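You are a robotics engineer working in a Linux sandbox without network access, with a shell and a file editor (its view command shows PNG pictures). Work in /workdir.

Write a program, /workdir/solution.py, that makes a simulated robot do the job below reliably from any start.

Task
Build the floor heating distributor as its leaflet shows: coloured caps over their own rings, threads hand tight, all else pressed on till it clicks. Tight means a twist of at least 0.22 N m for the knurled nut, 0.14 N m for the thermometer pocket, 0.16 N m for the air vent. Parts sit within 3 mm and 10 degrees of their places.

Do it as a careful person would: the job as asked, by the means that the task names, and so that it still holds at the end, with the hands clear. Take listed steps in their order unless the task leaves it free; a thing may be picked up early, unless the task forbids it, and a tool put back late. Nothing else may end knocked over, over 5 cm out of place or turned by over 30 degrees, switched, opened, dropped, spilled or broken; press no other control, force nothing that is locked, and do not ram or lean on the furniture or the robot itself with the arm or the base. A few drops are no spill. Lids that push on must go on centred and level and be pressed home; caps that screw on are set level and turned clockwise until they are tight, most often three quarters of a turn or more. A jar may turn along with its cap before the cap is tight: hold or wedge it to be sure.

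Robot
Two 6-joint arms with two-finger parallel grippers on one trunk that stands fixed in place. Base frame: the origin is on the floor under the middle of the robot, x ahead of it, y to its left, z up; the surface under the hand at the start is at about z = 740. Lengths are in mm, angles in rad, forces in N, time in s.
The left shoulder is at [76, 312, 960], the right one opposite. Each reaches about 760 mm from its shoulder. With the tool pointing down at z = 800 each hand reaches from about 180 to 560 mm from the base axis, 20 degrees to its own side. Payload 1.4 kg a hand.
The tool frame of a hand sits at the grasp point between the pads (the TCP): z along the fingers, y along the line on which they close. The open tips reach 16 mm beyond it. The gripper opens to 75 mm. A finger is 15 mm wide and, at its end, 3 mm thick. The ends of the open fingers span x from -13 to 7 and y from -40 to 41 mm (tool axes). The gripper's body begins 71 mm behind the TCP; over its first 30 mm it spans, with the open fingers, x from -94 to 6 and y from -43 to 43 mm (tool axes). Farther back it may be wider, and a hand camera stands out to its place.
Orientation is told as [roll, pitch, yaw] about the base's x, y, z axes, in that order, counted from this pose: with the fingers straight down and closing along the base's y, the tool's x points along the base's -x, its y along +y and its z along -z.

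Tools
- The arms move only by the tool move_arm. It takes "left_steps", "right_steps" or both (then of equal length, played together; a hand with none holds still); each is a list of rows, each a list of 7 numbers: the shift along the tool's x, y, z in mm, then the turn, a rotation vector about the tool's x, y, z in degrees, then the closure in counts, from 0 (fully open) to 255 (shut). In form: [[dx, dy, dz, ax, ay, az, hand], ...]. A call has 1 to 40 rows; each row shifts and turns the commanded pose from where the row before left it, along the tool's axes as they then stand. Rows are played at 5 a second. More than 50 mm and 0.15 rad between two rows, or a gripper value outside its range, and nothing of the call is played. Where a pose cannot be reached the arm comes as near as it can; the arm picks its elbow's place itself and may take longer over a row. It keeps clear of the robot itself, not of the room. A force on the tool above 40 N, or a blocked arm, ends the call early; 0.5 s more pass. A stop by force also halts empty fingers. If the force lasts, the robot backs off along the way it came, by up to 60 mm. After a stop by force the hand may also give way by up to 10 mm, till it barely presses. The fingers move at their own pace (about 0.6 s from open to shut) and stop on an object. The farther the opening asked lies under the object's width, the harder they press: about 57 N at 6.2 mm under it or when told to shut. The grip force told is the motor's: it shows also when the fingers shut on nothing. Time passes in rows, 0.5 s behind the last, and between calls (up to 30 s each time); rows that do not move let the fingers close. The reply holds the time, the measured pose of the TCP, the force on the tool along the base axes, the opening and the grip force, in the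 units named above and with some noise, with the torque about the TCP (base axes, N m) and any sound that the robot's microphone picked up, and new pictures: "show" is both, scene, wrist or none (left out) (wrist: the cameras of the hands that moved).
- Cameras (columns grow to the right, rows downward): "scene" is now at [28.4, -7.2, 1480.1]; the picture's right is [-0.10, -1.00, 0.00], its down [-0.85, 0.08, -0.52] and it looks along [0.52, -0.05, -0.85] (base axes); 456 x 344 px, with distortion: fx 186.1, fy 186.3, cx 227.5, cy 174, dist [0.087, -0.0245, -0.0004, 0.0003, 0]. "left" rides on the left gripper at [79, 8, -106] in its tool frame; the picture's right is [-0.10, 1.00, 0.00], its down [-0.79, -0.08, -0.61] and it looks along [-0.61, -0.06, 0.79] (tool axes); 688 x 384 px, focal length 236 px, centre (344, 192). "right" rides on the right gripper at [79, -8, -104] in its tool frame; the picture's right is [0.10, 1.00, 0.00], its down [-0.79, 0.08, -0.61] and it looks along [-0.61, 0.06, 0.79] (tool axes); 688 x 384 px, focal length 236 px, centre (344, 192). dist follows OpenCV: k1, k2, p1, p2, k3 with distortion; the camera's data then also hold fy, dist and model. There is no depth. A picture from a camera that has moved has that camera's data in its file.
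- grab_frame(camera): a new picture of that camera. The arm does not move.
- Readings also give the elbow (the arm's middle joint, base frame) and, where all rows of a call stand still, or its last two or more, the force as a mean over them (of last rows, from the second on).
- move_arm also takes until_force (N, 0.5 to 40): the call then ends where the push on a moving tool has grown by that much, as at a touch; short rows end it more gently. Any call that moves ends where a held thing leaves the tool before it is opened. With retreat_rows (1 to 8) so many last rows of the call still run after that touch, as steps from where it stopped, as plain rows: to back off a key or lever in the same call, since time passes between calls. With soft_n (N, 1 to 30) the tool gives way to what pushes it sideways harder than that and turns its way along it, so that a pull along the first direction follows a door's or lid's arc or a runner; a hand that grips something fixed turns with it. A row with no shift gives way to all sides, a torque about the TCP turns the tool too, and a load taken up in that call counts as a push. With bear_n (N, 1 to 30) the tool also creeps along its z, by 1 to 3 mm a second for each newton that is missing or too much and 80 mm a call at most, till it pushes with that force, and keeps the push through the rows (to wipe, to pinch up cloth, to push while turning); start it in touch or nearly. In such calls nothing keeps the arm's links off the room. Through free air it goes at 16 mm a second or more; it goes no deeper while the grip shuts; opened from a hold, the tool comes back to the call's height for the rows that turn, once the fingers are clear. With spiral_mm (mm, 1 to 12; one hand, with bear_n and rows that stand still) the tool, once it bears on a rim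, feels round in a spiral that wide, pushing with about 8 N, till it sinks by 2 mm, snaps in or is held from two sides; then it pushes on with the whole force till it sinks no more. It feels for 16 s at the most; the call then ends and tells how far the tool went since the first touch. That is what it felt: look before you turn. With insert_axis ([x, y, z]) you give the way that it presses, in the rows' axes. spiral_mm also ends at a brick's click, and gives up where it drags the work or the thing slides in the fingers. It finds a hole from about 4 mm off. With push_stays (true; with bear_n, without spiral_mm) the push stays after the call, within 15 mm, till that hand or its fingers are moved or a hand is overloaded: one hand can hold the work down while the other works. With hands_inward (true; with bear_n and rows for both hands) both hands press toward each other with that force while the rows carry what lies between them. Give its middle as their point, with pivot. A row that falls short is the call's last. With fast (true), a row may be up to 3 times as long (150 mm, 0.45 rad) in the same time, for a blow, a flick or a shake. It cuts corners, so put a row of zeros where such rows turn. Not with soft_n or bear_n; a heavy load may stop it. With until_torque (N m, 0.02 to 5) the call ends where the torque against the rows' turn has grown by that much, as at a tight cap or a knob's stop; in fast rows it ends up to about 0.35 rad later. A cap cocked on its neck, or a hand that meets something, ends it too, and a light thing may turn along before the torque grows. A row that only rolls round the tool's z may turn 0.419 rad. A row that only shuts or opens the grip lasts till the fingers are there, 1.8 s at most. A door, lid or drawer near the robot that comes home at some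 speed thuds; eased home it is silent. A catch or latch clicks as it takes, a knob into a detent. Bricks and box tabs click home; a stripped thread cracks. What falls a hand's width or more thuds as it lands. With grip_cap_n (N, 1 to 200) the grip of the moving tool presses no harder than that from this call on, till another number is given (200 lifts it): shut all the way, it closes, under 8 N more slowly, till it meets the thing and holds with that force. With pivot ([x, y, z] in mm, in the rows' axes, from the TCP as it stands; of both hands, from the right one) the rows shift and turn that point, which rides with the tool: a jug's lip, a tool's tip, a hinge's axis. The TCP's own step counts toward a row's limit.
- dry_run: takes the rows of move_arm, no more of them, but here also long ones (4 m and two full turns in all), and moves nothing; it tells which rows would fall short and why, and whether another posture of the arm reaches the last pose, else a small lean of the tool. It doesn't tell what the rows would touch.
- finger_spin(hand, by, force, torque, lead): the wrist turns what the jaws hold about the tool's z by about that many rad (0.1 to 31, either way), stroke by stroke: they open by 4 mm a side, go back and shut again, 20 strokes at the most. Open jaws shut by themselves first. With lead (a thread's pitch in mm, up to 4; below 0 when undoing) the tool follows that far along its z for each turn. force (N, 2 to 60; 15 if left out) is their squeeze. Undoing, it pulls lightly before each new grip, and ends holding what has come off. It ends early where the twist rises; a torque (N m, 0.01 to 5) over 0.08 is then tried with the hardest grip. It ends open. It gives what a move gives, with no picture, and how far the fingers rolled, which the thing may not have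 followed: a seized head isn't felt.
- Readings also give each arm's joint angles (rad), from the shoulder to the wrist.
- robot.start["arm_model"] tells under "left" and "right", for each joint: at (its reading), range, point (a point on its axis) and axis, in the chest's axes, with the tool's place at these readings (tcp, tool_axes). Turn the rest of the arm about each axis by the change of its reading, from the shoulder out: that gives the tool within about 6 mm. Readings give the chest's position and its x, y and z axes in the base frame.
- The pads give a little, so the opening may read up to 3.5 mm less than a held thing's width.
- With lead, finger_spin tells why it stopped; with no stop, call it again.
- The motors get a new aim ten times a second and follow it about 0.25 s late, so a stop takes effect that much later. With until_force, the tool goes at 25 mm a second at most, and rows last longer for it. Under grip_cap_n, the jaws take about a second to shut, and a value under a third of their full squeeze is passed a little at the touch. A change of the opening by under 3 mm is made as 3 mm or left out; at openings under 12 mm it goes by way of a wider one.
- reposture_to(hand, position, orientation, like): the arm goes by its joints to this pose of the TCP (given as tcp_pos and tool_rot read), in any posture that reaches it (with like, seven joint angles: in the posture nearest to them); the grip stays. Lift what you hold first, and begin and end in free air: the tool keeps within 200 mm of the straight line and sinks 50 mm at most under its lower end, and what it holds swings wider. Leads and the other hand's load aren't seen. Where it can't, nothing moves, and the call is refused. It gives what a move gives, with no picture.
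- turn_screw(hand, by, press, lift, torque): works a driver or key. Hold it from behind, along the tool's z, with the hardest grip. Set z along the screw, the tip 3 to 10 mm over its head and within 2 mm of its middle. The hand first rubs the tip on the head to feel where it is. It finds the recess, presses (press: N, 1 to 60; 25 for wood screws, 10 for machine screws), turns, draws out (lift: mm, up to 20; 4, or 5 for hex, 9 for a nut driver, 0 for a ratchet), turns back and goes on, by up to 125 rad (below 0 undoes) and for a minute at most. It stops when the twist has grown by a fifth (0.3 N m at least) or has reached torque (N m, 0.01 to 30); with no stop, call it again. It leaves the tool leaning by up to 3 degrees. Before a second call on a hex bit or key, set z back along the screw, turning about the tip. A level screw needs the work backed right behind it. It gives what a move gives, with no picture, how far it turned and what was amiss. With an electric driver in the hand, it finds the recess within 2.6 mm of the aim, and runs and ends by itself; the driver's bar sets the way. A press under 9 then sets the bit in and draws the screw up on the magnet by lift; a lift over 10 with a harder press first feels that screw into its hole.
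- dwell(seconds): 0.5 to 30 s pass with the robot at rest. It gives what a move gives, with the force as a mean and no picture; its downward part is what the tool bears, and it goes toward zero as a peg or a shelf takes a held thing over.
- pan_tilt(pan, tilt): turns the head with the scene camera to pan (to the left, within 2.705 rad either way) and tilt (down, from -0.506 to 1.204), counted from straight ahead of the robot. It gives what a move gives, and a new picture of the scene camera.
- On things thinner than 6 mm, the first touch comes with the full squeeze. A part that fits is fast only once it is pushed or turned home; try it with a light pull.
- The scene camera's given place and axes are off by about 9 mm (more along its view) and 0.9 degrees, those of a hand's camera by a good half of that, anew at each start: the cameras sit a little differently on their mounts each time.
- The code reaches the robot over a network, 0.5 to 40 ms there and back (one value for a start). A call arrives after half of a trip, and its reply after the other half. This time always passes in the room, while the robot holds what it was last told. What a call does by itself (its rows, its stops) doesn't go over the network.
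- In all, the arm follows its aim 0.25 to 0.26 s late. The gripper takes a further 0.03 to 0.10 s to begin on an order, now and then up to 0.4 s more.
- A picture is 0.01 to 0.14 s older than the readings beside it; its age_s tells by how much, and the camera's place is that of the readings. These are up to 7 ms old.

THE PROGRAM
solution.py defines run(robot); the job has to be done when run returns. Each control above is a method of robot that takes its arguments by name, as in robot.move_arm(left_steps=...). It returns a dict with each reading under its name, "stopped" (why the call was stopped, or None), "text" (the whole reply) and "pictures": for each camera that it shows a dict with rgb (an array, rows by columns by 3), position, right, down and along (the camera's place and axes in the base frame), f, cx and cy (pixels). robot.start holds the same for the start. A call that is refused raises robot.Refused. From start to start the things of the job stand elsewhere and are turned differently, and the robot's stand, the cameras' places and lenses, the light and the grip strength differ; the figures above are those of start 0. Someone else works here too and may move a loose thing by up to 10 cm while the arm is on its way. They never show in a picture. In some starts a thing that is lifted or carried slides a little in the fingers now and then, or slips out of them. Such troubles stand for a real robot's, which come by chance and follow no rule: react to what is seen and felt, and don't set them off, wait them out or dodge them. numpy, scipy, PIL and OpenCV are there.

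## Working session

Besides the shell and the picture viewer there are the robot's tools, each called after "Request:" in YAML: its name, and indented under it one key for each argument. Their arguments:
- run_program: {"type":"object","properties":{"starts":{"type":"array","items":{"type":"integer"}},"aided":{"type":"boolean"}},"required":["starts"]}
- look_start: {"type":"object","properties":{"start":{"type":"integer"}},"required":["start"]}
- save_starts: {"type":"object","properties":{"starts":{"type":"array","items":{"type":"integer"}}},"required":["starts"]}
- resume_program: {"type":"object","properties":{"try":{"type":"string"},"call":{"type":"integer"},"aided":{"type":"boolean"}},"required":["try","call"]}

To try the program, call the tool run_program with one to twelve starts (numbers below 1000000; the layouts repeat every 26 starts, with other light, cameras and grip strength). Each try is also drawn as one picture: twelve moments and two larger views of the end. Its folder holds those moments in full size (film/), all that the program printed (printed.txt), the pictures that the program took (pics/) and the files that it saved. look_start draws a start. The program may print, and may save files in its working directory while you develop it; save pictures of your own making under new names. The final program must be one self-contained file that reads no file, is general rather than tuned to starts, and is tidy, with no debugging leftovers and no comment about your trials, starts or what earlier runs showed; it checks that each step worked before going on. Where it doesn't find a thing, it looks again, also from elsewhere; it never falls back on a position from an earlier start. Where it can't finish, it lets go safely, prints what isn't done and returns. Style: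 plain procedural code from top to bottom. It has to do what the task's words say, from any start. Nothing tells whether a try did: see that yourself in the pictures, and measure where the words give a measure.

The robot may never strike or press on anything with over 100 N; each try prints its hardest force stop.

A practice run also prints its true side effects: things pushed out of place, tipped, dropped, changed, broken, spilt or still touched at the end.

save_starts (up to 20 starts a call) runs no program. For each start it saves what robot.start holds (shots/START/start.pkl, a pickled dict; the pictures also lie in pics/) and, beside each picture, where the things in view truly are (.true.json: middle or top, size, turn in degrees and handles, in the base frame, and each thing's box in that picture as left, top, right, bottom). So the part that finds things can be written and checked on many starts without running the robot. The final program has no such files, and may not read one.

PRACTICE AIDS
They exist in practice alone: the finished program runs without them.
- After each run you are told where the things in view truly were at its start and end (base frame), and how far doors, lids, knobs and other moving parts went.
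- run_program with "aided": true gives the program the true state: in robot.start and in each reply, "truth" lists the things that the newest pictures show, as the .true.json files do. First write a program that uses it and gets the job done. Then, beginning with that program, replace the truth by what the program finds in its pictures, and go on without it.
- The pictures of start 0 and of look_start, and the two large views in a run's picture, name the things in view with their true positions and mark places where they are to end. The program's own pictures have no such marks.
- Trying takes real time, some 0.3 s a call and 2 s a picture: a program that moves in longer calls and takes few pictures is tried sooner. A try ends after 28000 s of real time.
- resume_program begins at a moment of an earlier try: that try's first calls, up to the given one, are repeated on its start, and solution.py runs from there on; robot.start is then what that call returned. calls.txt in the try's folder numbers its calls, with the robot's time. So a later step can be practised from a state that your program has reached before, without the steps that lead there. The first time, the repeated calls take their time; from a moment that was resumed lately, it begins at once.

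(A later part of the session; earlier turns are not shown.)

```bash
cd /workdir; cat src/d_see.py src/e_find.py
```

```text
# ------------------------------------------------------------------- fitting solids to picture edges

BLOOM = 0.25  # by how many pixels a thing's rim may seem grown or shrunk


def lab_of(rgb):
    return cv2.cvtColor(rgb.astype(np.float32) / 255, cv2.COLOR_RGB2Lab)


def slopes_of(rgb):
    smooth = cv2.GaussianBlur(lab_of(rgb), (0, 0), 0.7) * np.float32([1, 1.5, 1.5])
    return cv2.Scharr(smooth, -1, 1, 0) / 32, cv2.Scharr(smooth, -1, 0, 1) / 32


def new_view(picture):
    return Record(rgb=picture['rgb'], focal=np.array([picture['f'], picture.get('fy', picture['f'])]),
                  centre=np.array([picture['cx'], picture['cy']]) - 0.5, dist=picture.get('dist'),
                  slopes=slopes_of(picture['rgb']), masked=np.zeros(picture['rgb'].shape[:2], bool))


def project(view, points):
    """Pixels of points given in the camera's axes."""
    flat = points[..., :2] / np.maximum(points[..., 2:], 1.0)
    if view.dist is not None:
        r2 = np.minimum((flat ** 2).sum(-1, keepdims=True), 4)
        flat = flat * (1 + view.dist[0] * r2 + view.dist[1] * r2 * r2)
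    return flat * view.focal + view.centre


def in_sight(view, points):
    """Which points, given in the camera's axes, lie in the free part of the picture."""
    uv = project(view, points)
    ok = (points[:, 2] > 25) & (uv > 2).all(1) & (uv < np.array(view.masked.shape[::-1]) - 3).all(1)
    ok[ok] = ~view.masked[tuple(uv[ok, ::-1].round().astype(int).T)]
    return ok


def sample(image, uv):
    uv = np.atleast_3d(uv.T).T.astype(np.float32) if uv.ndim == 2 else uv.astype(np.float32)
    return cv2.remap(image, uv[..., 0], uv[..., 1], cv2.INTER_CUBIC, borderMode=cv2.BORDER_CONSTANT)


def cover(view, pieces, T, grow=0):
    """The pixels that the pieces cover; T leads from their axes to the camera's."""
    mask = np.zeros(view.masked.shape, np.uint8)
    for _, low, high in pieces:
        corners = carry(T, np.vstack([low, high]))
        if corners[:, 2].max() > 25:
            uv = np.clip(project(view, corners), -3000, 3000)
            cv2.fillConvexPoly(mask, cv2.convexHull((uv * 8).round().astype(np.int32)), 1, shift=3)
    if grow:
        mask = cv2.dilate(mask, cv2.getStructuringElement(cv2.MORPH_ELLIPSE, (2 * grow + 1,) * 2))
    return mask > 0


def outline(view, shape, T, others=(), spacing=2.5):
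    """Samples of the shape's visible edges; others are (shape, pose in the camera's axes) that may hide them."""
    eye = inverse(T)[:3, 3]
    facing = (shape.faces * (eye - shape.ends.mean(1))[:, None]).sum(2) > 0
    rim = facing[:, 0] != facing[:, 1]
    edge = np.flatnonzero((rim | (facing.all(1) & shape.sharp)) & ((shape.stuff != 'bore') | facing[:, 0]))
    ends = carry(T, shape.ends[edge])
    full = length(ends[:, 1] - ends[:, 0]) * view.focal[0] / np.maximum(ends[:, :, 2].mean(1), 60)
    seen = length(np.diff(project(view, ends), axis=1)[:, 0])
    run = np.r_[0, np.cumsum(np.where(ends[:, :, 2].min(1) > 30, np.minimum(seen, 3 * full), full))] / spacing
    at = np.arange(0.5, run[-1])
    k = np.searchsorted(run, at) - 1
    edge = edge[k]
    along = shape.ends[edge, 1] - shape.ends[edge, 0]
    points = shape.ends[edge, 0] + along * ((at - run[k]) / (run[k + 1] - run[k]))[:, None]
    ok = ~hidden(shape, points, eye)
    whole = max(ok.sum(), 1)
    ok &= in_sight(view, carry(T, points))
    for other, pose in others:
        back = inverse(pose)
        ok[ok] = ~hidden(other, carry(back @ T, points[ok]), back[:3, 3], -0.3)
    edge, along, points = edge[ok], along[ok], points[ok]
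    uv = project(view, carry(T, points))
    normal = unit((project(view, carry(T, points + 0.2 * unit(along))) - uv)[:, ::-1] * (1, -1))
    outward = project(view, carry(T, points + 0.2 * shape.faces[edge].sum(1))) - uv
    normal *= np.where((normal * outward).sum(1) < 0, -1, 1)[:, None]
    return Record(points=points, uv=uv, normal=normal, stuff=shape.stuff[edge], rim=rim[edge], shown=ok.sum() / whole)


def edge_strength(along, across):
    return np.clip(along - 1.5 * across - 0.4, 0, None) / (along + 3)


def edge_maps(view):
    """How much the picture's edges stand out, for eight directions."""
    gx, gy = view.slopes
    maps = []
    for a in np.arange(8) * np.pi / 8:
        cos, sin = np.float32(np.cos(a)), np.float32(np.sin(a))
        strength = cv2.GaussianBlur(edge_strength(length(gx * cos + gy * sin), length(gy * cos - gx * sin)), (0, 0), 1.2)
        maps.append((strength - cv2.blur(strength, (15, 15))) * ~view.masked)
    return np.array(maps)


def directions(normal):
    return (np.arctan2(normal[:, 1], normal[:, 0]) / (np.pi / 8)).round().astype(int) % 8


def crossings(view, uv, normal, reach):
    """The picture's edges that are met along each normal: their offsets and strengths."""
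    steps = np.arange(-reach, reach + 0.1, 0.5)
    gx, gy = (sample(slope, uv[:, None] + steps[None, :, None] * normal[:, None]) for slope in view.slopes)
    nx, ny = normal[:, 0, None, None], normal[:, 1, None, None]
    along, across = length(gx * nx + gy * ny), length(gy * nx - gx * ny)
    before, here, after = along[:, :-2], along[:, 1:-1], along[:, 2:]
    peak = (here > before) & (here >= after)
    offset = steps[1:-1] + peak * 0.25 * (before - after) / np.minimum(before - 2 * here + after, -1e-6)
    return offset, peak * edge_strength(here, across[:, 1:-1])


def settle(sights, spread, blurs):
    """Draws outlines onto the pictures' edges.

    Each sight is (view, A, B, edges): A @ nudge(x) @ B leads from the shape's axes to the camera's, and
    edges(view, T) gives its outline.  Tells x, the share of the outlines that met an edge, and x's precision."""
    x, prior = np.zeros(7), np.diag(np.r_[spread, BLOOM] ** -2.0)
    for blur in blurs:
        terms = []
        for view, A, B, edges in sights:
            o = edges(view, A @ nudge(x) @ B)
            if len(o.uv) >= 6:
                slope = [((project(view, carry(A @ nudge(x[:6] + d) @ B, o.points)) - o.uv) * o.normal).sum(1) / d.sum()
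                         for d in np.diag([0.1] * 3 + [0.001] * 3)]
                terms.append((np.array([*slope, o.rim]).T, *crossings(view, o.uv, o.normal, 3 * blur + 1)))
        if not terms:
            return x[:6], 0.0, np.zeros((6, 6))
        slope, offset, strength = (np.vstack(column) for column in zip(*terms))
        x[6], step = 0, np.zeros(7)
        for _ in range(6):
            miss = offset - (slope @ step)[:, None]
            weight = strength * np.exp(-0.5 * (miss / blur) ** 2)
            total = weight.sum(1) + 1e-9
            trust = total / (total + 0.1) / max(blur, 1)
            precision = slope.T @ (slope * trust[:, None])
            pull = slope.T @ (trust * (weight * miss).sum(1) / total) - prior @ (x + step)
            step += np.linalg.solve(precision + prior, pull)
        x = x + step
    return x[:6], weight.max(1).mean(), precision[:6, :6]


def edges_of(shape, others=(), spacing=2.5):
    return lambda view, T: outline(view, shape, T, others, spacing)


# ------------------------------------------------------------------------------------- calibration

def finger_edges(view, T):
    """The outline of the open fingers: the near edge of each back and the far edge of each pad."""
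    z, near, far, thick = FINGER.T
    wires = [(np.c_[near, OPEN / 2 + thick, z], 1), (np.c_[far, np.full(6, OPEN / 2), z][:5], -1)]
    points, normal = [], []
    for wire, outward in wires:
        for side in (1, -1):
            for a, b in zip(wire * (1, side, 1), wire[1:] * (1, side, 1)):
                (ua, va), (ub, vb) = project(view, carry(T, [a, b]))
                points += list(np.linspace(a, b, 9)[:-1] + (b - a) / 16)
                normal += [unit([vb - va, ua - ub]) * outward * side] * 8
    return Record(points=np.array(points), uv=project(view, carry(T, points)), normal=np.array(normal), rim=np.zeros(len(points)))


def fit_mount(arm, pictures):
    """Finds where the camera sits from how it sees the open fingers, the one dark thing in all pictures."""
    light = np.percentile([p['rgb'].max(2) for p in pictures], 80, axis=0).astype(np.uint8)
    view = new_view(dict(pictures[0], rgb=np.dstack([light] * 3)))
    light = cv2.GaussianBlur(np.log(light + np.float32(20)), (0, 0), 1.5)
    to_camera = inverse(arm.mount)
    o = finger_edges(view, to_camera)
    shifts = np.stack(np.meshgrid(*[np.arange(-22, 23, 2.0)] * 3), -1).reshape(-1, 3)
    uv = project(view, carry(to_camera, o.points) + shifts[:, None])
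    contrast = sample(light, uv + 3 * o.normal) - sample(light, uv - 3 * o.normal)
    to_camera = shifted(to_camera, shifts[contrast.mean(1).argmax()])
    x, fit, _ = settle([(view, np.eye(4), to_camera, finger_edges)], [5] * 3 + [0.003] * 3, (3, 2, 1.2, 0.8, 0.8))
    if fit > 0.4:
        arm.mount = inverse(nudge(x) @ to_camera)
    return fit > 0.4


def find_stand(picture):
    """The robot's base frame in the distributor's frame, from the green board in the scene picture."""
    view = new_view(picture)
    axes = np.array([picture['right'], picture['down'], picture['along']]).T
    cell, x0, y0 = 5.0, 200.0, -900.0
    x, y = np.meshgrid(np.arange(x0, 1150, cell), np.arange(y0, 900, cell), indexing='ij')
    ground = np.stack([x, y, np.full(x.shape, 749.0)], -1)
    lab = sample(lab_of(view.rgb), project(view, (ground - picture['position']) @ axes))
    green = cv2.GaussianBlur(np.clip(-lab[..., 1] - 0.15 * lab[..., 2], -6, 6), (0, 0), 1)
    best = (-np.inf,)
    for yaw in np.arange(-15, 16) * DEG:
        i, j = np.meshgrid(np.arange(-70, 71), np.arange(-120, 121), indexing='ij')
        u, v = cell * (i * np.cos(yaw) + j * np.sin(yaw)), cell * (j * np.cos(yaw) - i * np.sin(yaw))
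        outside = np.maximum.reduce([BOARD[0] - u, u - BOARD[1], BOARD[2] - v, v - BOARD[3]])
        pattern = -np.tanh(outside / 8) * np.exp(-(outside / 40) ** 2) * np.clip((120 - u) / 40, 0, 1)
        score = cv2.filter2D(green, -1, pattern.astype(np.float32), borderType=cv2.BORDER_CONSTANT)
        i, j = np.unravel_index(score.argmax(), score.shape)
        best = max(best, (score[i, j], x0 + cell * i, y0 + cell * j, yaw))
    return inverse(frame((best[1], best[2], 749), best[3] * EZ))


def search_fixture(view, camera, reach=36):
    """The likeliest poses of the camera near a rough one, by sliding the fixture's outline over the picture."""
    maps = [np.pad(strength, reach + 50) for strength in edge_maps(view)]
    o = outline(view, FIXTURE, inverse(camera), spacing=6)
    bins = directions(o.normal)
    size, found = 2 * reach + 1, []
    for roll in np.arange(-6, 6.1, 1.5) * DEG:
        for ahead in (-24, -12, 0, 12, 24):
            tried = camera @ nudge([0, 0, ahead, 0, 0, roll])
            uv = np.clip(project(view, carry(inverse(tried), o.points)).round().astype(int) + 50,
                         0, np.array(view.masked.shape[::-1]) + 99)
            score = sum((maps[k][v:v + size, u:u + size] for k, (u, v) in zip(bins, uv)), np.zeros((size, size), np.float32))
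            v, u = np.unravel_index(score.argmax(), score.shape)
            found.append((score.max(), tried @ nudge([0, 0, 0, (v - reach) / 290, (reach - u) / 290, 0])))
    return [pose for _, pose in sorted(found, key=lambda item: -item[0])[:4]]


def locate_camera(job, arm, view):
    """Corrects the arm's errors by the fixture's edges in this view; tells whether they were seen."""
    camera = true_pose(arm, view.q) @ camera_mount(arm)
    others = [(part.kind.shape, inverse(camera) @ part.pose) for part in job.parts if part.pose is not None]
    others += [(arm.part.kind.shape, inverse(camera_mount(arm)) @ arm.hold)] if arm.part else []
    edges = edges_of(FIXTURE, others, 3)
    if len(edges(view, inverse(camera)).uv) < 60:
        return False
    start, fit = camera, 0
    if arm.agreed >= 3:
        x, fit, precision = settle([(view, np.eye(4), inverse(camera), edges)], [2] * 3 + [0.007] * 3, (2.5, 1.5, 1, 0.8))
    if fit < 0.28 and arm.part is None:
        fits = [(*settle([(view, np.eye(4), inverse(start), edges)], [15] * 3 + [0.05] * 3, (5, 3, 2, 1.2, 0.8, 0.8)), start)
                for start in search_fixture(view, camera)]
        x, fit, precision, start = max(fits, key=lambda item: item[1])
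    view.fit = fit  #DBG
    seen = start @ inverse(nudge(x)) if fit else camera
    near = length(change(camera, seen)[:3]) < 7
    if fit < (0.22 if near and arm.agreed >= 3 else 0.3):
        return False
    arm.agreed += near
    doubt = np.linalg.inv(precision / 4 + np.diag([30.0 ** -2] * 3 + [0.1 ** -2] * 3))
    arm.sightings.append((view.q, seen, doubt))
    fit_arm(arm)
    return True


def hand_view(arm, picture, q, width):
    view = new_view(picture)
    view.q, view.masked = q, cover(view, gripper(width), inverse(arm.mount), 3)
    return view


def shoot(job, arm):
    reply = job.robot.grab_frame(camera=arm.name)
    listen(job, reply)
    return reply['pictures'][arm.name], arm.q, arm.width


def place_view(job, arm, view):
    """Gives the view its camera's true pose and its shade of grey."""
    view.camera, view.slopes = true_pose(arm, view.q) @ camera_mount(arm), None
    view.grey = job.grey = grey_of(view, job.grey)
    return view


def look(job, arm):
    view = hand_view(arm, *shoot(job, arm))
    locate_camera(job, arm, view)  #FIN
    located = locate_camera(job, arm, view)  #DBG
    dbg(job, 'look', arm=arm.name, located=located, fit=getattr(view, 'fit', 0), tool=tool_pose(arm), mount=camera_mount(arm), width=arm.width)  #DBG
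    return place_view(job, arm, view)


# --------------------------------------------------------------------------------- finding the parts

# Hue and its tolerance in degrees, and the least saturation, from logarithms of the colours' ratios.
TINTS = {'red': (8, 18, 0.3), 'orange': (46, 14, 0.3), 'brass': (73, 14, 0.27), 'yellow': (82, 11, 0.5),
         'green': (135, 24, 0.22), 'blue': (235, 25, 0.22)}
BOARD_TINT = np.float32([-0.1, 0, -0.03])
SURE, LIKELY = 0.72, 0.42  # how well a part has to match the pictures


def log_colours(rgb):
    return np.log(cv2.GaussianBlur(rgb.astype(np.float32), (0, 0), 0.6) + 8)


def grey_of(view, earlier):
    """The colour that a grey as bright as the board has in this view."""
    points = np.mgrid[-150:150:20, -410:470:20, 1:2].reshape(3, -1).T.astype(float)
    points = points[in_sight(view, carry(inverse(view.camera), points))]
    points = points[~hidden(FIXTURE, points, view.camera[:3, 3])]
    colours = log_colours(view.rgb)
    if len(points) < 50:
        return earlier - earlier[1] + np.median(colours[~view.masked][:, 1])
    return np.median(sample(colours, project(view, carry(inverse(view.camera), points)))[0], 0) - BOARD_TINT


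def tints(view, stuffs):
    """How much each pixel looks like each stuff."""
    def ramp(x, width):
        return np.clip(0.5 + x / width, 0, 1)

    r, g, b = cv2.split(log_colours(view.rgb) - view.grey)
    saturation, hue = cv2.cartToPolar(r - g, g - b, angleInDegrees=True)
    maps = {stuff: ramp(spread - abs((hue - own + 180) % 360 - 180), 8) * ramp(saturation - least, 0.12)
            for stuff, (own, spread, least) in TINTS.items() if stuff in stuffs}
    maps['steel'] = ramp(0.075 - saturation, 0.06) * ramp(g + 1.1, 0.4)
    maps['black'] = ramp(-g - 0.65, 0.6) * ramp(0.2 - saturation, 0.1)
    return maps


def patch(view, point, radius, stuff, coarsest=0.0):
    """The piece of a view around a point, with pixels at least so many mm wide there."""
    ahead = carry(inverse(view.camera), point)
    per_mm = view.focal[0] / max(ahead[2], 60)
    half = radius * per_mm * length(ahead) / max(ahead[2], 60) + 8
    size = np.array(view.masked.shape[::-1])
    (u0, v0), (u1, v1) = (np.clip(project(view, ahead) + sign * half, 16 * (sign > 0), size - 16 * (sign < 0)).astype(int)
                          for sign in (-1, 1))
    full = np.array([u1 - u0, v1 - v0])
    size = np.ceil(full / max(1, coarsest * per_mm)).astype(int)
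    rgb, masked = (cv2.resize(image[v0:v1, u0:u1], size, interpolation=cv2.INTER_AREA)
                   for image in (view.rgb, view.masked * np.uint8(255)))
    piece = Record(rgb=rgb, masked=masked > 0, focal=view.focal * size / full, dist=None, slopes=slopes_of(rgb),
                   centre=(view.centre - (u0, v0) + 0.5) * size / full - 0.5, camera=view.camera, grey=view.grey)
    piece.tint, piece.others, piece.light = tints(piece, [stuff])[stuff], [], log_colours(rgb).max(2)
    return piece


def best_views(views, point, count=3):
    """The views that show the point best: from near, with little in the way."""
    around = point + 12 * np.array([EX, -EX, EY, -EY, EZ])
    ranked = []
    for view in views:
        shown = in_sight(view, carry(inverse(view.camera), around)) & ~hidden(FIXTURE, around, view.camera[:3, 3])
        if shown.sum() >= 3:
            ranked.append((length(view.camera[:3, 3] - point) * (6 - shown.sum()) ** 0.7, len(ranked), view))
    return [view for *_, view in sorted(ranked)[:count]]


def patches_at(job, views, point, radius, stuff, but=None):
    """Pieces of the views around a point, each with the things that may hide what lies there."""
    things = [(FIXTURE, frame(-1.5 * EZ))] + [(part.kind.shape, part.pose) for part in job.parts
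                                       if part.pose is not None and part is not but and length(part.pose[:3, 3] - point) < 200]
    pieces = [patch(view, point, radius, stuff) for view in views]
    for piece in pieces:
        piece.others = [(shape, inverse(piece.camera) @ pose) for shape, pose in things]
    return pieces


def bores_shown(piece, kind, T):
    """How well the bores that face the camera show as dark holes: from -1 to 1, and 0 if none faces it."""
    for stuff, low, high in kind.shape.pieces:
        low, high = carry(T, low), carry(T, high)
        centre = high.mean(0)
        if stuff == 'bore' and angle(high[0] - low[0], -centre) < 72 * DEG and in_sight(piece, centre[None])[0]:
            if not any(hidden(other, carry(inverse(at), [centre]), inverse(at)[:3, 3], -0.3)[0] for other, at in piece.others):
                hole, rim = (np.median(sample(piece.light, project(piece, high + step * unit(high - centre))))
                             for step in (-2.2, 2.2))
                return np.clip(5 * (rim - hole - (0.55 if kind.stuff == 'black' else 0.2)), -1, 1)
    return 0


def part_outline(piece, kind, T, spacing):
    """The part's outline, and which of its samples lie between the part and the background."""
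    o = outline(piece, kind.shape, T, piece.others, spacing)
    beyond = 2000 * np.c_[(o.uv + o.normal - piece.centre) / piece.focal, np.ones(len(o.uv))]
    return o, o.rim & ~hidden(kind.shape, carry(inverse(T), beyond), inverse(T)[:3, 3], 0)


def match(pieces, kind, pose):
    """How well the part in this pose explains the edges and colours."""
    marks, weights, shown = [], [], 0
    for piece in pieces:
        T = inverse(piece.camera) @ pose
        o, rim = part_outline(piece, kind, T, 1.5)
        own = rim & (o.stuff == kind.stuff)
        if own.sum() >= 12:
            offset, strength = crossings(piece, o.uv, o.normal, 2.5)
            edges = np.average((strength * np.exp(-0.5 * (offset / 1.1) ** 2)).max(1), weights=0.3 + rim)
            inside, outside = (sample(piece.tint, o.uv[own] + step * o.normal[own]).mean() for step in (-2, 2.5))
            marks.append(edges + 0.4 * (inside - outside) + 0.14 * bores_shown(piece, kind, T))
            weights.append(own.sum())
            shown += o.shown
    return np.average(marks, weights=weights) * min(1, shown / 0.45) if marks else 0.0


def refine(pieces, kind, pose, spread, axes=np.eye(3)):
    """The pose drawn onto the edges; spread tells how far it may shift along these axes and turn about them."""
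    at = frame(middle(kind, pose), axes)
    sights = [(piece, inverse(piece.camera) @ at, inverse(at) @ pose, edges_of(kind.shape, piece.others, 1.8))
              for piece in pieces]
    return at @ nudge(settle(sights, spread, (2.5, 1.5, 1, 0.8))[0]) @ inverse(at) @ pose


def fit_part(pieces, kind, pose):
    """The match and pose of a part near this pose: as it rests there, or leaning if that is clearly better."""
    flat = refine(pieces, kind, pose, (5, 5, 0.3, 0.01, 0.01, 0.2))
    leant = refine(pieces, kind, flat, (3, 3, 2, 0.15, 0.15, 0.15))
    marks, lean = [match(pieces, kind, T) for T in (flat, leant)], angle(flat[:3, 2], leant[:3, 2])
    gain = marks[1] - marks[0] - 0.03 - 0.1 * lean
    return (marks[0] + gain, leant) if gain > 0 and lean > 5 * DEG else (marks[0], flat)


def rest_poses(kind, place):
    """The poses in which a part of this kind may lie about the place."""
    poses = []
    for tilt in kind.rests:
        period = 360 if 0 < tilt < 180 else {'pocket': 60, 'handle': 180}.get(kind.name, 1)
        poses += [resting(kind, place, yaw * DEG, tilt * DEG) for yaw in range(0, period, 15)]
    if kind.height < 25:
        for yaw in np.arange(4) * np.pi / 2:
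            away = 22 * np.array([np.cos(yaw), np.sin(yaw)])
            if ground(place[:2] - away) > ground(place[:2] + away):
                poses += [resting(kind, place, yaw, tilt * DEG) for tilt in (24, 204)]
    if kind.name in HOLDERS:
        poses += [frame((*hole, 2.5)) for hole in holes(kind.name) if length(hole - place[:2]) < 25]
    return poses


def identify(job, views, kinds, place, but=None):
    """For each of the kinds, the best match and pose of such a part near the place."""
    views = best_views(views, place)
    if not views:
        return []
    radius = max(kind.reach for kind in kinds) + 22
    shifts = np.mgrid[-14:15:2, -14:15:2, 0:1].reshape(3, -1).T
    coarse = [patch(view, place, radius, kinds[0].stuff, 1.2) for view in views]
    for piece in coarse:
        piece.edges = edge_maps(piece)
        ahead = carry(inverse(piece.camera), place + np.vstack([np.zeros(3), shifts]))
        piece.shifts = project(piece, ahead[1:]) - project(piece, ahead[0])
    fine, found = patches_at(job, views, place, radius, kinds[0].stuff, but), []
    for kind in kinds:
        tried = []
        for pose in rest_poses(kind, place):
            score = np.zeros(len(shifts))
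            for piece in coarse:
                o, rim = part_outline(piece, kind, inverse(piece.camera) @ pose, 3)
                own = rim & (o.stuff == kind.stuff)
                if own.sum() >= 5:
                    uv = o.uv + piece.shifts[:, None]
                    u, v = np.clip(uv.round().astype(int), 0, np.array(piece.masked.shape[::-1]) - 1).T
                    inside, outside = (sample(piece.tint, uv[:, own] + step * o.normal[own]).mean(1)
                                       for step in (-2, 2.5))
                    score += 2 * piece.edges[directions(o.normal)[:, None], v, u].mean(0) + 0.5 * (inside - outside)
            tried.append((score.max() / len(coarse), shifted(pose, shifts[score.argmax()])))
        tried.sort(key=lambda item: -item[0])
        picks = []
        for score, pose in tried:
            if len(picks) < 3 and score > max(0.12, 0.7 * tried[0][0]) and all(
                    angle(pose[:3, 2], other[:3, 2]) > 0.3 or kind.name == 'handle' for other in picks):
                picks.append(pose)
        if picks:
            fits = [fit_part(fine, kind, pose) for pose in picks]
            mark, pose = max(fits, key=lambda fit: fit[0] + 0.05 * (kind.height < 24 and fit[1][2, 2] > 0.8))
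            if not hidden(FIXTURE, carry(pose, [0.8 * kind.height * EZ]), 2000 * EZ)[0]:
                found.append((mark, pose, kind))
    return found


def coloured_spots(job, views, stuffs):
    """For each stuff, the places on the bench over which the views agree that there is some of it, the surest first."""
    x, y = np.mgrid[BENCH[0]:BENCH[1]:4, BENCH[2]:BENCH[3]:4]
    points = np.stack([x, y, x * 0], -1)
    floor = np.where((abs(x) < 20) & (abs(y) < 185), BAR_TOP, ground(points))
    layers = np.vstack([points + (floor + height)[..., None] * EZ for height in (12, 40)[:1 + ('steel' in stuffs)]])
    votes, voters = {stuff: 0 for stuff in stuffs}, 0
    known = distributor() + [piece for piece in board() if piece[0] == 'bore']
    known += [piece for part in job.parts if part.pose is not None for piece in moved(part.kind.shape.pieces, part.pose)]
    for view in views:
        to_camera = inverse(view.camera)
        free = (~view.masked & ~cover(view, known, to_camera, 2)).astype(np.float32)
        ahead = carry(to_camera, layers).astype(np.float32)
        uv, maps = project(view, ahead), tints(view, stuffs)
        weight = np.clip(sample(free, uv), 0, 1) * (ahead[..., 2] > 40) * (300 / (length(ahead) + 100)) ** 2
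        weight *= 0.15 if view.grey[1] > np.log(235) else 1  # glare
        voters = voters + weight
        for stuff in stuffs:
            votes[stuff] = votes[stuff] + weight * sample(maps[stuff], uv)
    spots = {}
    for stuff in stuffs:
        share = cv2.GaussianBlur(votes[stuff] / (voters + 0.08), (0, 0), 1.0 if stuff == 'black' else 1.5)
        share = (share * ((layers[..., 0] < 20) | (abs(layers[..., 1]) > 230)))[:len(layers if stuff == 'steel' else x)]
        peaks = np.argwhere((share == cv2.dilate(share, np.ones((9, 9), np.uint8))) & (share > 0.15))
        spots[stuff] = [layers[i, j] + 5 * EZ for i, j in sorted(peaks, key=lambda ij: -share[tuple(ij)])[:20]]
    return spots


def overlapping(kind, pose, other):
    """Whether a part in this pose would lie where the other one is."""
    axes = [carry(T, np.outer(np.linspace(0.15, 0.85, 5) * k.height, EZ)) for k, T in ((kind, pose), (other.kind, other.pose))]
    return length(axes[0][:, None] - axes[1]).min() < 12


def take_found(job, found, least):
    """Gives the best of the found poses to parts whose places are not known."""
    for mark, pose, kind in sorted(found, key=lambda item: -item[0]):
        part = next((part for part in missing(job) if part.kind is kind), None)
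        if part and mark > least and not any(other.pose is not None and overlapping(kind, pose, other) for other in job.parts):
            part.pose = pose
            part.mark = mark  #DBG


def missing(job):
    return [part for part in job.parts if part.pose is None and part.arm is None]


def find_parts(job, views, least=LIKELY):
    """Looks in the views for all parts whose places are not known: by their colours, a nut also by its dark hole."""
    for cues in ({stuff: stuff for stuff in (*TINTS, 'steel')}, {'steel': 'black'}, {'black': 'black'}):
        cues = {stuff: cue for stuff, cue in cues.items() if any(part.kind.stuff == stuff for part in missing(job))}
        spots, found = coloured_spots(job, views, list(cues.values())) if cues else {}, []
        for stuff, cue in cues.items():
            for place in spots[cue]:
                kinds = {part.kind.name: part.kind for part in missing(job) if part.kind.stuff == stuff}
                if kinds and not any(part.pose is not None and length((middle(part.kind, part.pose) - place)[:2])
                                     < 0.7 * part.kind.reach for part in job.parts):
                    doubt = 0.06 * sum(length((place - spot)[:2]) < 25 for spot in job.empty_spots)
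                    found += [(mark - doubt, *rest) for mark, *rest in identify(job, views, list(kinds.values()), place)]
                    take_found(job, found, SURE)
        take_found(job, found, least)
        job.found = getattr(job, 'found', []) + found  #DBG
```

```bash
cd /workdir; cat src/f_plan.py src/g_move.py
```

```text
# ------------------------------------------------------------------------- where the hand has room

CELL, MAP_CORNER, MAP_SIZE = 2.0, np.array([-720.0, -900.0]), (500, 900)


def hand_points():
    """Points on the hand's skin: x, y, z in the tool's axes, and how y grows with the held width and the opening."""
    points = []
    sections = np.array([(16, 3, -4, 1.2), *FINGER, (-70, 9, -62, 26)])[::-1]
    for z in (16, 13, 8, 2, -5, -13, -21, -30, -40, -50, -60):
        near, far, thick = (np.interp(z, sections[:, 0], column) for column in sections.T[1:])
        for x in (near, far):
            for side in (1, -1):
                points += [(x, 0, z, side / 2, 0), (x, side * thick, z, 0, side / 2)]
                points += [(x, side * thick / 2, z, side / 4, side / 4)] if thick > 7 else []
    profile = [(x, -69) for x in np.linspace(-96, 9, 8)] + [(x, z) for x in (-96, 9) for z in (-86, -103)]
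    points += [(x, y, z, 0, 0) for x, z in profile for y in np.linspace(-52, 52, 9)]
    points += [(x, y, z, 0, 0) for x, z in ((-85, -135), (-85, -175), (30, -104), (50, -102)) for y in (-24, -8, 8, 24)]
    camera = frame((79.3, 0, -106.3), -37.7 * DEG * EY)
    return np.array(points + [(*carry(camera, (x, y, z)), 0, 0) for x in (-15, 0, 15) for z in (-18, 7)
                              for y in (-24, -8, 8, 24)], np.float32)


HAND = hand_points()


def height_map(job, but=()):
    """How high things stand on the table: grown by a little, and by a good margin."""
    pieces = FIXTURE.pieces + block('leaflet', 160, 300, -900, 900, 0, 400) + block('cloth', -420, 160, 630, 900, 0, 115)
    for part in job.parts:
        if part.pose is not None and not any(part is other for other in but):
            pieces = pieces + moved(part.kind.shape.pieces, part.pose)
    heights = np.full(MAP_SIZE, TABLE, np.float32)
    for corners in sorted((np.vstack(piece[1:]) for piece in pieces), key=lambda corners: corners[:, 2].max()):
        cells = ((corners[:, 1::-1] - MAP_CORNER[::-1]) / CELL * 8).round().astype(np.int32)
        cv2.fillConvexPoly(heights, cv2.convexHull(cells), float(corners[:, 2].max()), shift=3)
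    return np.stack([cv2.dilate(heights, cv2.getStructuringElement(cv2.MORPH_ELLIPSE, (size, size))) for size in (3, 9)])


def headroom(heights, tools, width, opening, points=HAND):
    """For each pose of the tool, how far the hand stays above each of the two height maps."""
    jaw = tools[:, :3, 1:2]
    axes = np.concatenate([tools[:, :3, :3], jaw * np.reshape(width, (-1, 1, 1)), jaw * np.reshape(opening, (-1, 1, 1))], 2)
    places = (axes.reshape(-1, 5).astype(np.float32) @ points.T).reshape(len(tools), 3, len(points))
    places += tools[:, :3, 3:].astype(np.float32)
    i, j = (np.clip((places[:, k] - np.float32(MAP_CORNER[k] - CELL / 2)) / CELL, 0, MAP_SIZE[k] - 1).astype(np.int32)
            for k in (0, 1))
    cells = i * MAP_SIZE[1] + j
    return [(places[:, 2] - layer.take(cells)).min(1) for layer in heights]


def leeway(arm, tools):
    """For each pose of the tool, how far the arm stays from its joints' ends and, at 200 mm a rad, from the trunk."""
    tools = inverse(foot(arm)) @ tools
    q, bend = joints_for(arm.side, tools)
    read = q - arm.errors[:6]
    left = np.minimum(np.minimum(q, read) - JOINT_LOW, JOINT_HIGH - np.maximum(q, read)).min(1) - 0.04
    left = np.minimum(left, (bend - max(arm.errors[2], 0) - 0.32) / 2)
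    skin = np.array([(*WRIST, 1), (79, 8 * arm.side, -106, 1), (-44, 0, -100, 1), (0, 0, 0, 1)])
    heading, pitch = -arm.side * q[:, 0], q[:, 1:4].sum(1)
    x, y, z = (tools[:, :3] @ skin.T).transpose(1, 2, 0)
    last = (np.sin(pitch) * np.cos(heading), np.sin(pitch) * np.sin(heading), np.cos(pitch))
    x, y, z = (np.vstack([c, c[0] - 74 * along]) for c, along in zip((x, y, z), last))
    box = np.hypot(np.maximum(x - 187, 0), np.maximum(z - 866, 0))
    post = np.hypot(np.maximum(np.hypot(x - 60, y - 300 * arm.side) - 83, 0), np.maximum(z - 958, 0))
    apart = np.minimum(box, post) - np.array([[20], [16], [62], [30], [45]]) - 12
    return np.minimum(left, apart.min(0) / 200)


def awkwardness(arm, heights, tools, width, opening, lift):
    """A cost for coming down to each pose of the tool from so much higher; infinite where that can't be done."""
    width, opening = np.broadcast_to(width, len(tools)), np.broadcast_to(opening, len(tools))
    left = leeway(arm, tools)
    ok = np.flatnonzero(left > 0)
    left[ok] = np.minimum(left[ok], leeway(arm, frame(lift * EZ) @ tools[ok]))
    ok, cost = np.flatnonzero(left > 0), np.full(len(tools), np.inf)
    for batch in np.split(ok, np.arange(1500, len(ok), 1500)):
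        near, wide = headroom(heights, tools[batch], width[batch], opening[batch])
        cost[batch] = np.where(near > 1.5, 0.12 * np.maximum(5 - near, 0) + 0.35 * (wide < 1), np.inf)
    return cost + 1.5 * np.maximum(0.2 - left, 0) + 1.2 * abs(tools[:, 2, 1]) + 0.15 * (1 + tools[:, 2, 2])


# ------------------------------------------------------------------------ how parts can be held

# Where the jaws may take a part: a point, the axis of the part along which they close, width, opening and a cost.
ROUND_GRIPS = {
    'insert': [(38, EY, 13.2, 32, 0), (12, EY, 14.6, 34, 0.2), (30, EZ, 60, 73, 0.5)],
    'nut': [(11.5, EY, 34, 47, 0), (7, EY, 34, 47, 0.05)],
    **{colour: [(12.5, EY, 36, 49, 0), (9, EY, 36, 49, 0.05)] for colour in COLOURS},
    'pocket': [(35, EY, 24, 38, 0), (38.5, EY, 24, 38, 0.1), (15, EY, 11.2, 36, 0.3), (21, EZ, 42, 55, 0.3)],
    'dial': [(37.5, EY, 41.4, 54, 0), (18, EY, 5.4, 52, 0.3)],
    'vent': [(37, EY, 31.6, 45, 0), (33, EZ, 66, 75, 0.6)],
    'tip': [(10.5, EY, 16.6, 30, 0), (8, EY, 16.6, 30, 0.02), (5.5, EY, 16.6, 30, 0.1)]}
GRIPS = {name: [(height * EZ, *rest) for height, *rest in grips] for name, grips in ROUND_GRIPS.items()}
GRIPS['handle'] = [(14 * EZ, EY, 59.4, 73, 0), (9 * EZ, EX, 17.6, 31, 0.1), ((0, 22, 13.9), EZ, 20.2, 36, 0.3),
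                   ((0, 26, 13.9), EZ, 20.2, 36, 0.4)]
PADS = (((-1, 0, 9), 0), ((-1, 0, 12), 0.15))  # points of the pads in the tool's axes, with a cost
# In tight places: shifts of the hand along the tool's x and z, and by how much less the jaws open.
SQUEEZES = [(x, z, less) for x in (-4.5, 0, 3) for z in (0, -2.5) for less in (0, 5)]
PITCHES = sorted({*range(0, 360, 6), *range(51, 360, 90)})
# The tilts in which a part may be set down, with a cost for those in which it may roll or topple.
PLACINGS = {'insert': {0: 0.1, 81: 0.4}, 'pocket': {75: 0.05, 90: 0, 180: 0.1}, 'dial': {60: 0.2, 90: 0.4, 180: 0},
            'vent': {90: 0.2}, 'handle': {0: 0, 90: 0}, **{name: {0: 0, 90: 0.7, 180: 0} for name in ('nut', 'tip', *COLOURS)}}


def inside(shape, points, margin):
    return any(((points @ planes[:, :3].T - planes[:, 3]).max(1) < margin).any() for planes in shape.planes)


def holds_of(kind):
    """All ways to hold the kind of part: the tool's pose in the part's axes, width, opening and cost."""
    if kind.holds is None:
        rows, inner = [], HAND[HAND[:, 3] ** 2 == 0.25]
        for (point, jaw, width, opening, cost), (pad, extra) in product(GRIPS[kind.name], PADS):
            for sign, pitch in product((1, -1) if jaw[2] else (1,), [0] if jaw[2] and kind.name != 'handle' else PITCHES):
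                tool = frame(point, sign * np.cross(EY, jaw) * np.pi / 2) @ leaning((0, 0, 0), 0, pitch * DEG) @ frame(-np.array(pad))
                if not inside(kind.shape, carry(tool, inner[:, :3] + inner[:, 3:4] * (width + 5) * EY), 1.2):
                    rows.append((tool, width, opening, cost + extra))
        kind.holds = Record(**dict(zip(('tool', 'width', 'opening', 'cost'), map(np.array, zip(*rows)))))
    return kind.holds


def spins_of(kind, step):
    """The turns about its own axis that leave a part as it is."""
    return np.array([frame(turn=a * DEG * EZ) for a in range(0, 360, 180 if kind.name == 'handle' else step)])


def pairings(poses, spins, tools, slant):
    """Those poses of a part, spins and holds that bring the fingers down on it with the jaws about level."""
    spun = poses[:, None] @ spins
    down, jaw = (spun[:, :, 2, :3] @ tools[:, :3, k].T for k in (2, 1))
    i, j, k = np.nonzero((down < -0.42) & (abs(jaw) < slant))
    return i, k, spun[i, j] @ tools[k]


def seatings(arm, heights, seat, tools, width, opening):
    """The ways to bring a part that is held in one of these ways to its seat: hold, tool's pose and cost."""
    _, k, poses = pairings(raised(seat.pose, seat.loose * (seat.twist > 0))[None], spins_of(seat.kind, 5), tools, 0.2)
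    k, poses = k[poses[:, 2, 0] < 0], poses[poses[:, 2, 0] < 0]
    cost = awkwardness(arm, heights, poses, np.take(width, k), np.take(opening, k), seat.clear + 5 - seat.pose[2, 3] - seat.loose)
    away = unit(seat.pose[:2, 3] - shoulder_of(arm)[:2])
    return k, poses, cost + 0.6 * abs(poses[:, :2, 1] @ away) + 0.8 * seat.clicks * (1 + poses[:, 2, 2])


def free_spots(kind, heights):
    """Places on the board and the table where the part has room to lie."""
    flat = ((heights[0] <= 0) & (heights[1] == cv2.erode(heights[0], np.ones((5, 5))))).astype(np.uint8)
    x, y = (np.indices(MAP_SIZE).T * CELL + MAP_CORNER).T
    space = cv2.distanceTransform(flat, cv2.DIST_L2, 3) * CELL * ((x > BENCH[0] + 65) & (x < -60) & (abs(y) < 520))
    spots = []
    while space.max() > 0.8 * kind.reach and len(spots) < 70:
        at = np.unravel_index(np.minimum(space, 90).argmax(), MAP_SIZE)
        spots.append((x[at], y[at], heights[0][at], space[at]))
        cv2.circle(space, at[::-1], int(52 / CELL), 0, -1)
    return np.array(spots).reshape(-1, 4)


def rests_of(kind):
    """The poses in which the part may be set down on a floor at the origin, and their costs."""
    rests = [(resting(kind, (100, 0), yaw * DEG, tilt * DEG), cost) for tilt, cost in PLACINGS[kind.name].items()
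             for yaw in range(0, 360 if tilt % 180 else 180 if kind.name == 'handle' else 1, 15)]
    return np.array([shifted(pose, -100 * EX) for pose, _ in rests]), np.array([cost for _, cost in rests])


def new_plan(job, part, seat, but=()):
    """What it costs to get the part to its seat, from each way in which each arm can hold it."""
    plan = Record(part=part, seat=seat, heights=height_map(job, (part, *but)), spots=None)
    holds = holds_of(part.kind)
    plan.held = np.full((2, len(holds.cost)), np.inf)
    for arm, costs in zip(job.arms, plan.held):
        k, _, cost = seatings(arm, plan.heights, seat, holds.tool, holds.width, holds.opening)
        np.minimum.at(costs, k, cost)
    return plan


def add_detours(job, plan):
    """Extends the plan by setting the part down and taking it anew, as often as that helps."""
    kind, holds = plan.part.kind, holds_of(plan.part.kind)
    plan.spots, (plan.rests, extra) = free_spots(kind, plan.heights), rests_of(kind)
    i, k, tools = pairings(plan.rests, spins_of(kind, 15), holds.tool, 0.2)
    clear = headroom(np.zeros((1, *MAP_SIZE), np.float32), tools, holds.width[k], holds.opening[k], HAND[::3])[0] > -5
    i, k, tools, links = i[clear], k[clear], tools[clear], [np.zeros((3, 0))]
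    for n, spot in enumerate(plan.spots):
        for a, arm in enumerate(job.arms):
            if length(spot[:2] - shoulder_of(arm)[:2]) < 620:
                cost = awkwardness(arm, plan.heights, frame(spot[:3]) @ tools, holds.width[k], holds.opening[k], 40)
                links.append(np.array([n * len(extra) + i, a * len(holds.cost) + k, cost])[:, cost < np.inf])
    rest, hold, cost = np.hstack(links)
    rest, hold, held = rest.astype(int), hold.astype(int), plan.held.reshape(-1)
    setting = (1 + extra + 0.008 * np.maximum(70 - plan.spots[:, 3:], 0)).ravel()
    for _ in range(6):
        lying = np.full(len(setting), np.inf)
        np.minimum.at(lying, rest, setting[rest] + cost + np.tile(holds.cost, 2)[hold] + held[hold])
        np.minimum.at(held, hold, cost + lying[rest])
    plan.lying = lying.reshape(-1, len(extra))


def unlike(poses, pose):
    """How differently the poses are turned than this one, in units of about 16 degrees."""
    return length((poses - pose)[:, :3, :3].reshape(-1, 9)) / 0.4


def choose_grasp(job, plan, near=None):
    """The best way to take the part from where it lies; one close to the grasp named as near is preferred."""
    holds, best = holds_of(plan.part.kind), Record(cost=np.inf, awkward=np.inf)
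    _, k, tools = pairings(plan.part.pose[None], spins_of(plan.part.kind, 5), holds.tool, 0.55)
    for (x, z, less), (arm, held) in product([(0, 0, 0), *SQUEEZES], zip(job.arms, plan.held)):
        makeshift = bool(x or z or less)
        if makeshift and (plan.spots is None or best.awkward < 0.9 and not best.makeshift):
            break
        ok = held[k] < np.inf
        j, poses = k[ok], tools[ok] @ frame((x, 0, z))
        awkward = awkwardness(arm, plan.heights, poses, holds.width[j], holds.opening[j] - less, 40)
        cost = awkward + holds.cost[j] + held[j] + 0.5 * makeshift + 0.03 * (abs(x) + less - 2 * z)
        cost += 0.15 * abs(poses[:, :2, 1] @ unit(plan.part.pose[:2, 3] - shoulder_of(arm)[:2]))
        for failed in plan.part.failed:
            cost += 0.7 * np.exp(-unlike(poses, failed))
        if near:
            cost += 0.3 * np.minimum(unlike(poses, near.tool) + (arm is not near.arm), 1)
        if len(cost) and cost.min() < best.cost:
            n = cost.argmin()
            best = Record(cost=cost[n], awkward=awkward[n], makeshift=makeshift, arm=arm, tool=poses[n],
                          width=holds.width[j[n]], opening=holds.opening[j[n]] - less)
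    return best


def choose_seating(arm, plan):
    """The cost and the part's pose at the seat, for the part as the arm now holds it."""
    _, tools, cost = seatings(arm, plan.heights, plan.seat, inverse(arm.hold)[None], [arm.span], [arm.opening])
    return (cost.min(), tools[cost.argmin()] @ arm.hold) if len(cost) else (np.inf, None)


def choose_place(arm, plan):
    """The cost and the pose in which to set down the part as the arm now holds it."""
    i, _, tools = pairings(plan.rests, spins_of(plan.part.kind, 5), inverse(arm.hold)[None], 0.5)
    best, here = (np.inf, None), tool_pose(arm)
    for spot, lying in zip(plan.spots, np.minimum(plan.lying, 50)):
        poses = frame(spot[:3]) @ tools
        cost = awkwardness(arm, plan.heights, poses, arm.span, arm.opening, 40) + lying[i] + length(spot[:2] - here[:2, 3]) / 3000
        if len(cost) and cost.min() < best[0]:
            best = cost.min(), poses[cost.argmin()] @ arm.hold
    return best


# ----------------------------------------------------------------------------------- getting about

HOVER = 40
PARK = (250, 480, 980, 0, 0)
MIDWAY = (360, 260, 980, 0, 20)


def posture(arm, x, y, z, heading, tilt):
    """Joint angles for a pose that is told in the robot's base frame, for the left arm and in degrees."""
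    return joints_for(arm.side, leaning((x, y * arm.side, z), heading * arm.side * DEG, tilt * DEG))[0]


def lifted(arm, T, level):
    """The pose over this one at the level, drawn back toward the shoulder as far as the reach demands."""
    back = np.r_[unit((shoulder_of(arm) - T[:3, 3])[:2]), 0]
    poses = np.array([shifted(T, max(level - T[2, 3], 0) * (EZ + slope * back)) for slope in (0, 0.15, 0.3, 0.5, -0.3, 0.8)])
    return poses[np.argmax(leeway(arm, poses) > -0.02)]


def route(arm, heights, start, goal, opening):
    """Joint angles along a free way up, across and down, with the change of the jaws' opening; None if there is none."""
    points, widths = HAND, (arm.width, max(arm.width, opening or 0), opening or arm.width)
    if arm.part:
        points = np.vstack([HAND, np.pad(carry(arm.hold, arm.part.kind.corners), ((0, 0), (0, 2)))]).astype(np.float32)
    far = length((goal - start)[:2, 3]) > 60
    for level in (0, 80, 110, 140, 170, 200, 240):
        up, over = lifted(arm, start, level), lifted(arm, goal, level)
        ends = [motor_joints(arm, T)[0] for T in (up, over)]
        legs = [straight(up, start, 6), [up, *(true_pose(arm, q) for q in swing(arm, *ends, 10))], straight(over, goal, 6)]
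        rising, across, sinking = (headroom(heights, np.array(leg), width, width, points) for leg, width in zip(legs, widths))
        lowest = headroom(np.zeros((1, *MAP_SIZE), np.float32), np.array(legs[1]), widths[1], widths[1], points)[0].min()
        if (across[1].min() > (18 if far else 8) and (lowest > 72 or not far)
                and all(leg[0].min() > min(leg[0][-1], 4) - 0.5 for leg in (rising, sinking))
                and leeway(arm, np.array(legs[1])).min() > min(leeway(arm, np.array([start, goal])).min(), 0) - 0.03):
            return [*(line(arm, start, up, 22) if level > start[2, 3] else []), *([opening] if opening else []),
                    *swing(arm, *ends, 35), *(line(arm, over, goal, 18) if level > goal[2, 3] else [])]
    return None


def travel(job, arm, goal, opening=None):
    """Brings the tool to the goal, over all that stands on the table."""
    arm.local, arm.parked = np.eye(4), False
    heights, start = height_map(job), true_pose(arm, aim_of(arm))
    ways = [route(arm, heights, start, goal, opening)]
    if ways[0] is None:
        midway = true_pose(arm, posture(arm, *MIDWAY))
        ways = [route(arm, heights, start, midway, None), route(arm, heights, midway, goal, opening)]
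    if any(way is None for way in ways):
        raise Trouble('there is no free way')
    play(job, arm, sum(ways, []), rest=2)
    miss = change(arm.command, arm.read)
    astray = length(miss[:3]) > 6 or length(miss[3:]) > 0.04
    dbg(job, 'travel', arm=arm.name, goal=goal, miss=miss, rows=len(sum(ways, [])), legs=len(ways))  #DBG
    arm.command = arm.command @ nudge(miss * (1 if astray else 0.25))
    if astray:
        glide(job, arm, goal)


def park(job, arm):
    if not arm.parked:
        travel(job, arm, true_pose(arm, posture(arm, *PARK)), None if arm.part else OPEN)
        arm.parked = True


def reach(job, arm, goal, opening=None):
    """Travels to the goal once the other arm is out of the way."""
    park(job, job.arms[arm is job.arms[0]])
    travel(job, arm, goal, opening)


def steer(job, arm, goal, rises, point=(0, 0, 0)):
    """Comes down over the goal in steps; tells the pose to command for the tool's point to get there though the arm trails."""
    aim = goal
    for rise in rises:
        glide(job, arm, raised(aim, rise), pace=8)
        aim = shifted(aim, 0.6 * (carry(raised(goal, rise), point) - carry(tool_pose(arm), point)))
    return aim


def rise(job, arm, by=HOVER, pace=12):
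    """Lifts the tool straight up, as far as the arm can."""
    start = true_pose(arm, aim_of(arm))
    heights = [height for height in np.linspace(by, 0, 9) if room(arm, raised(start, height)) > -0.02]
    glide(job, arm, raised(start, max(heights, default=0)), pace)
```

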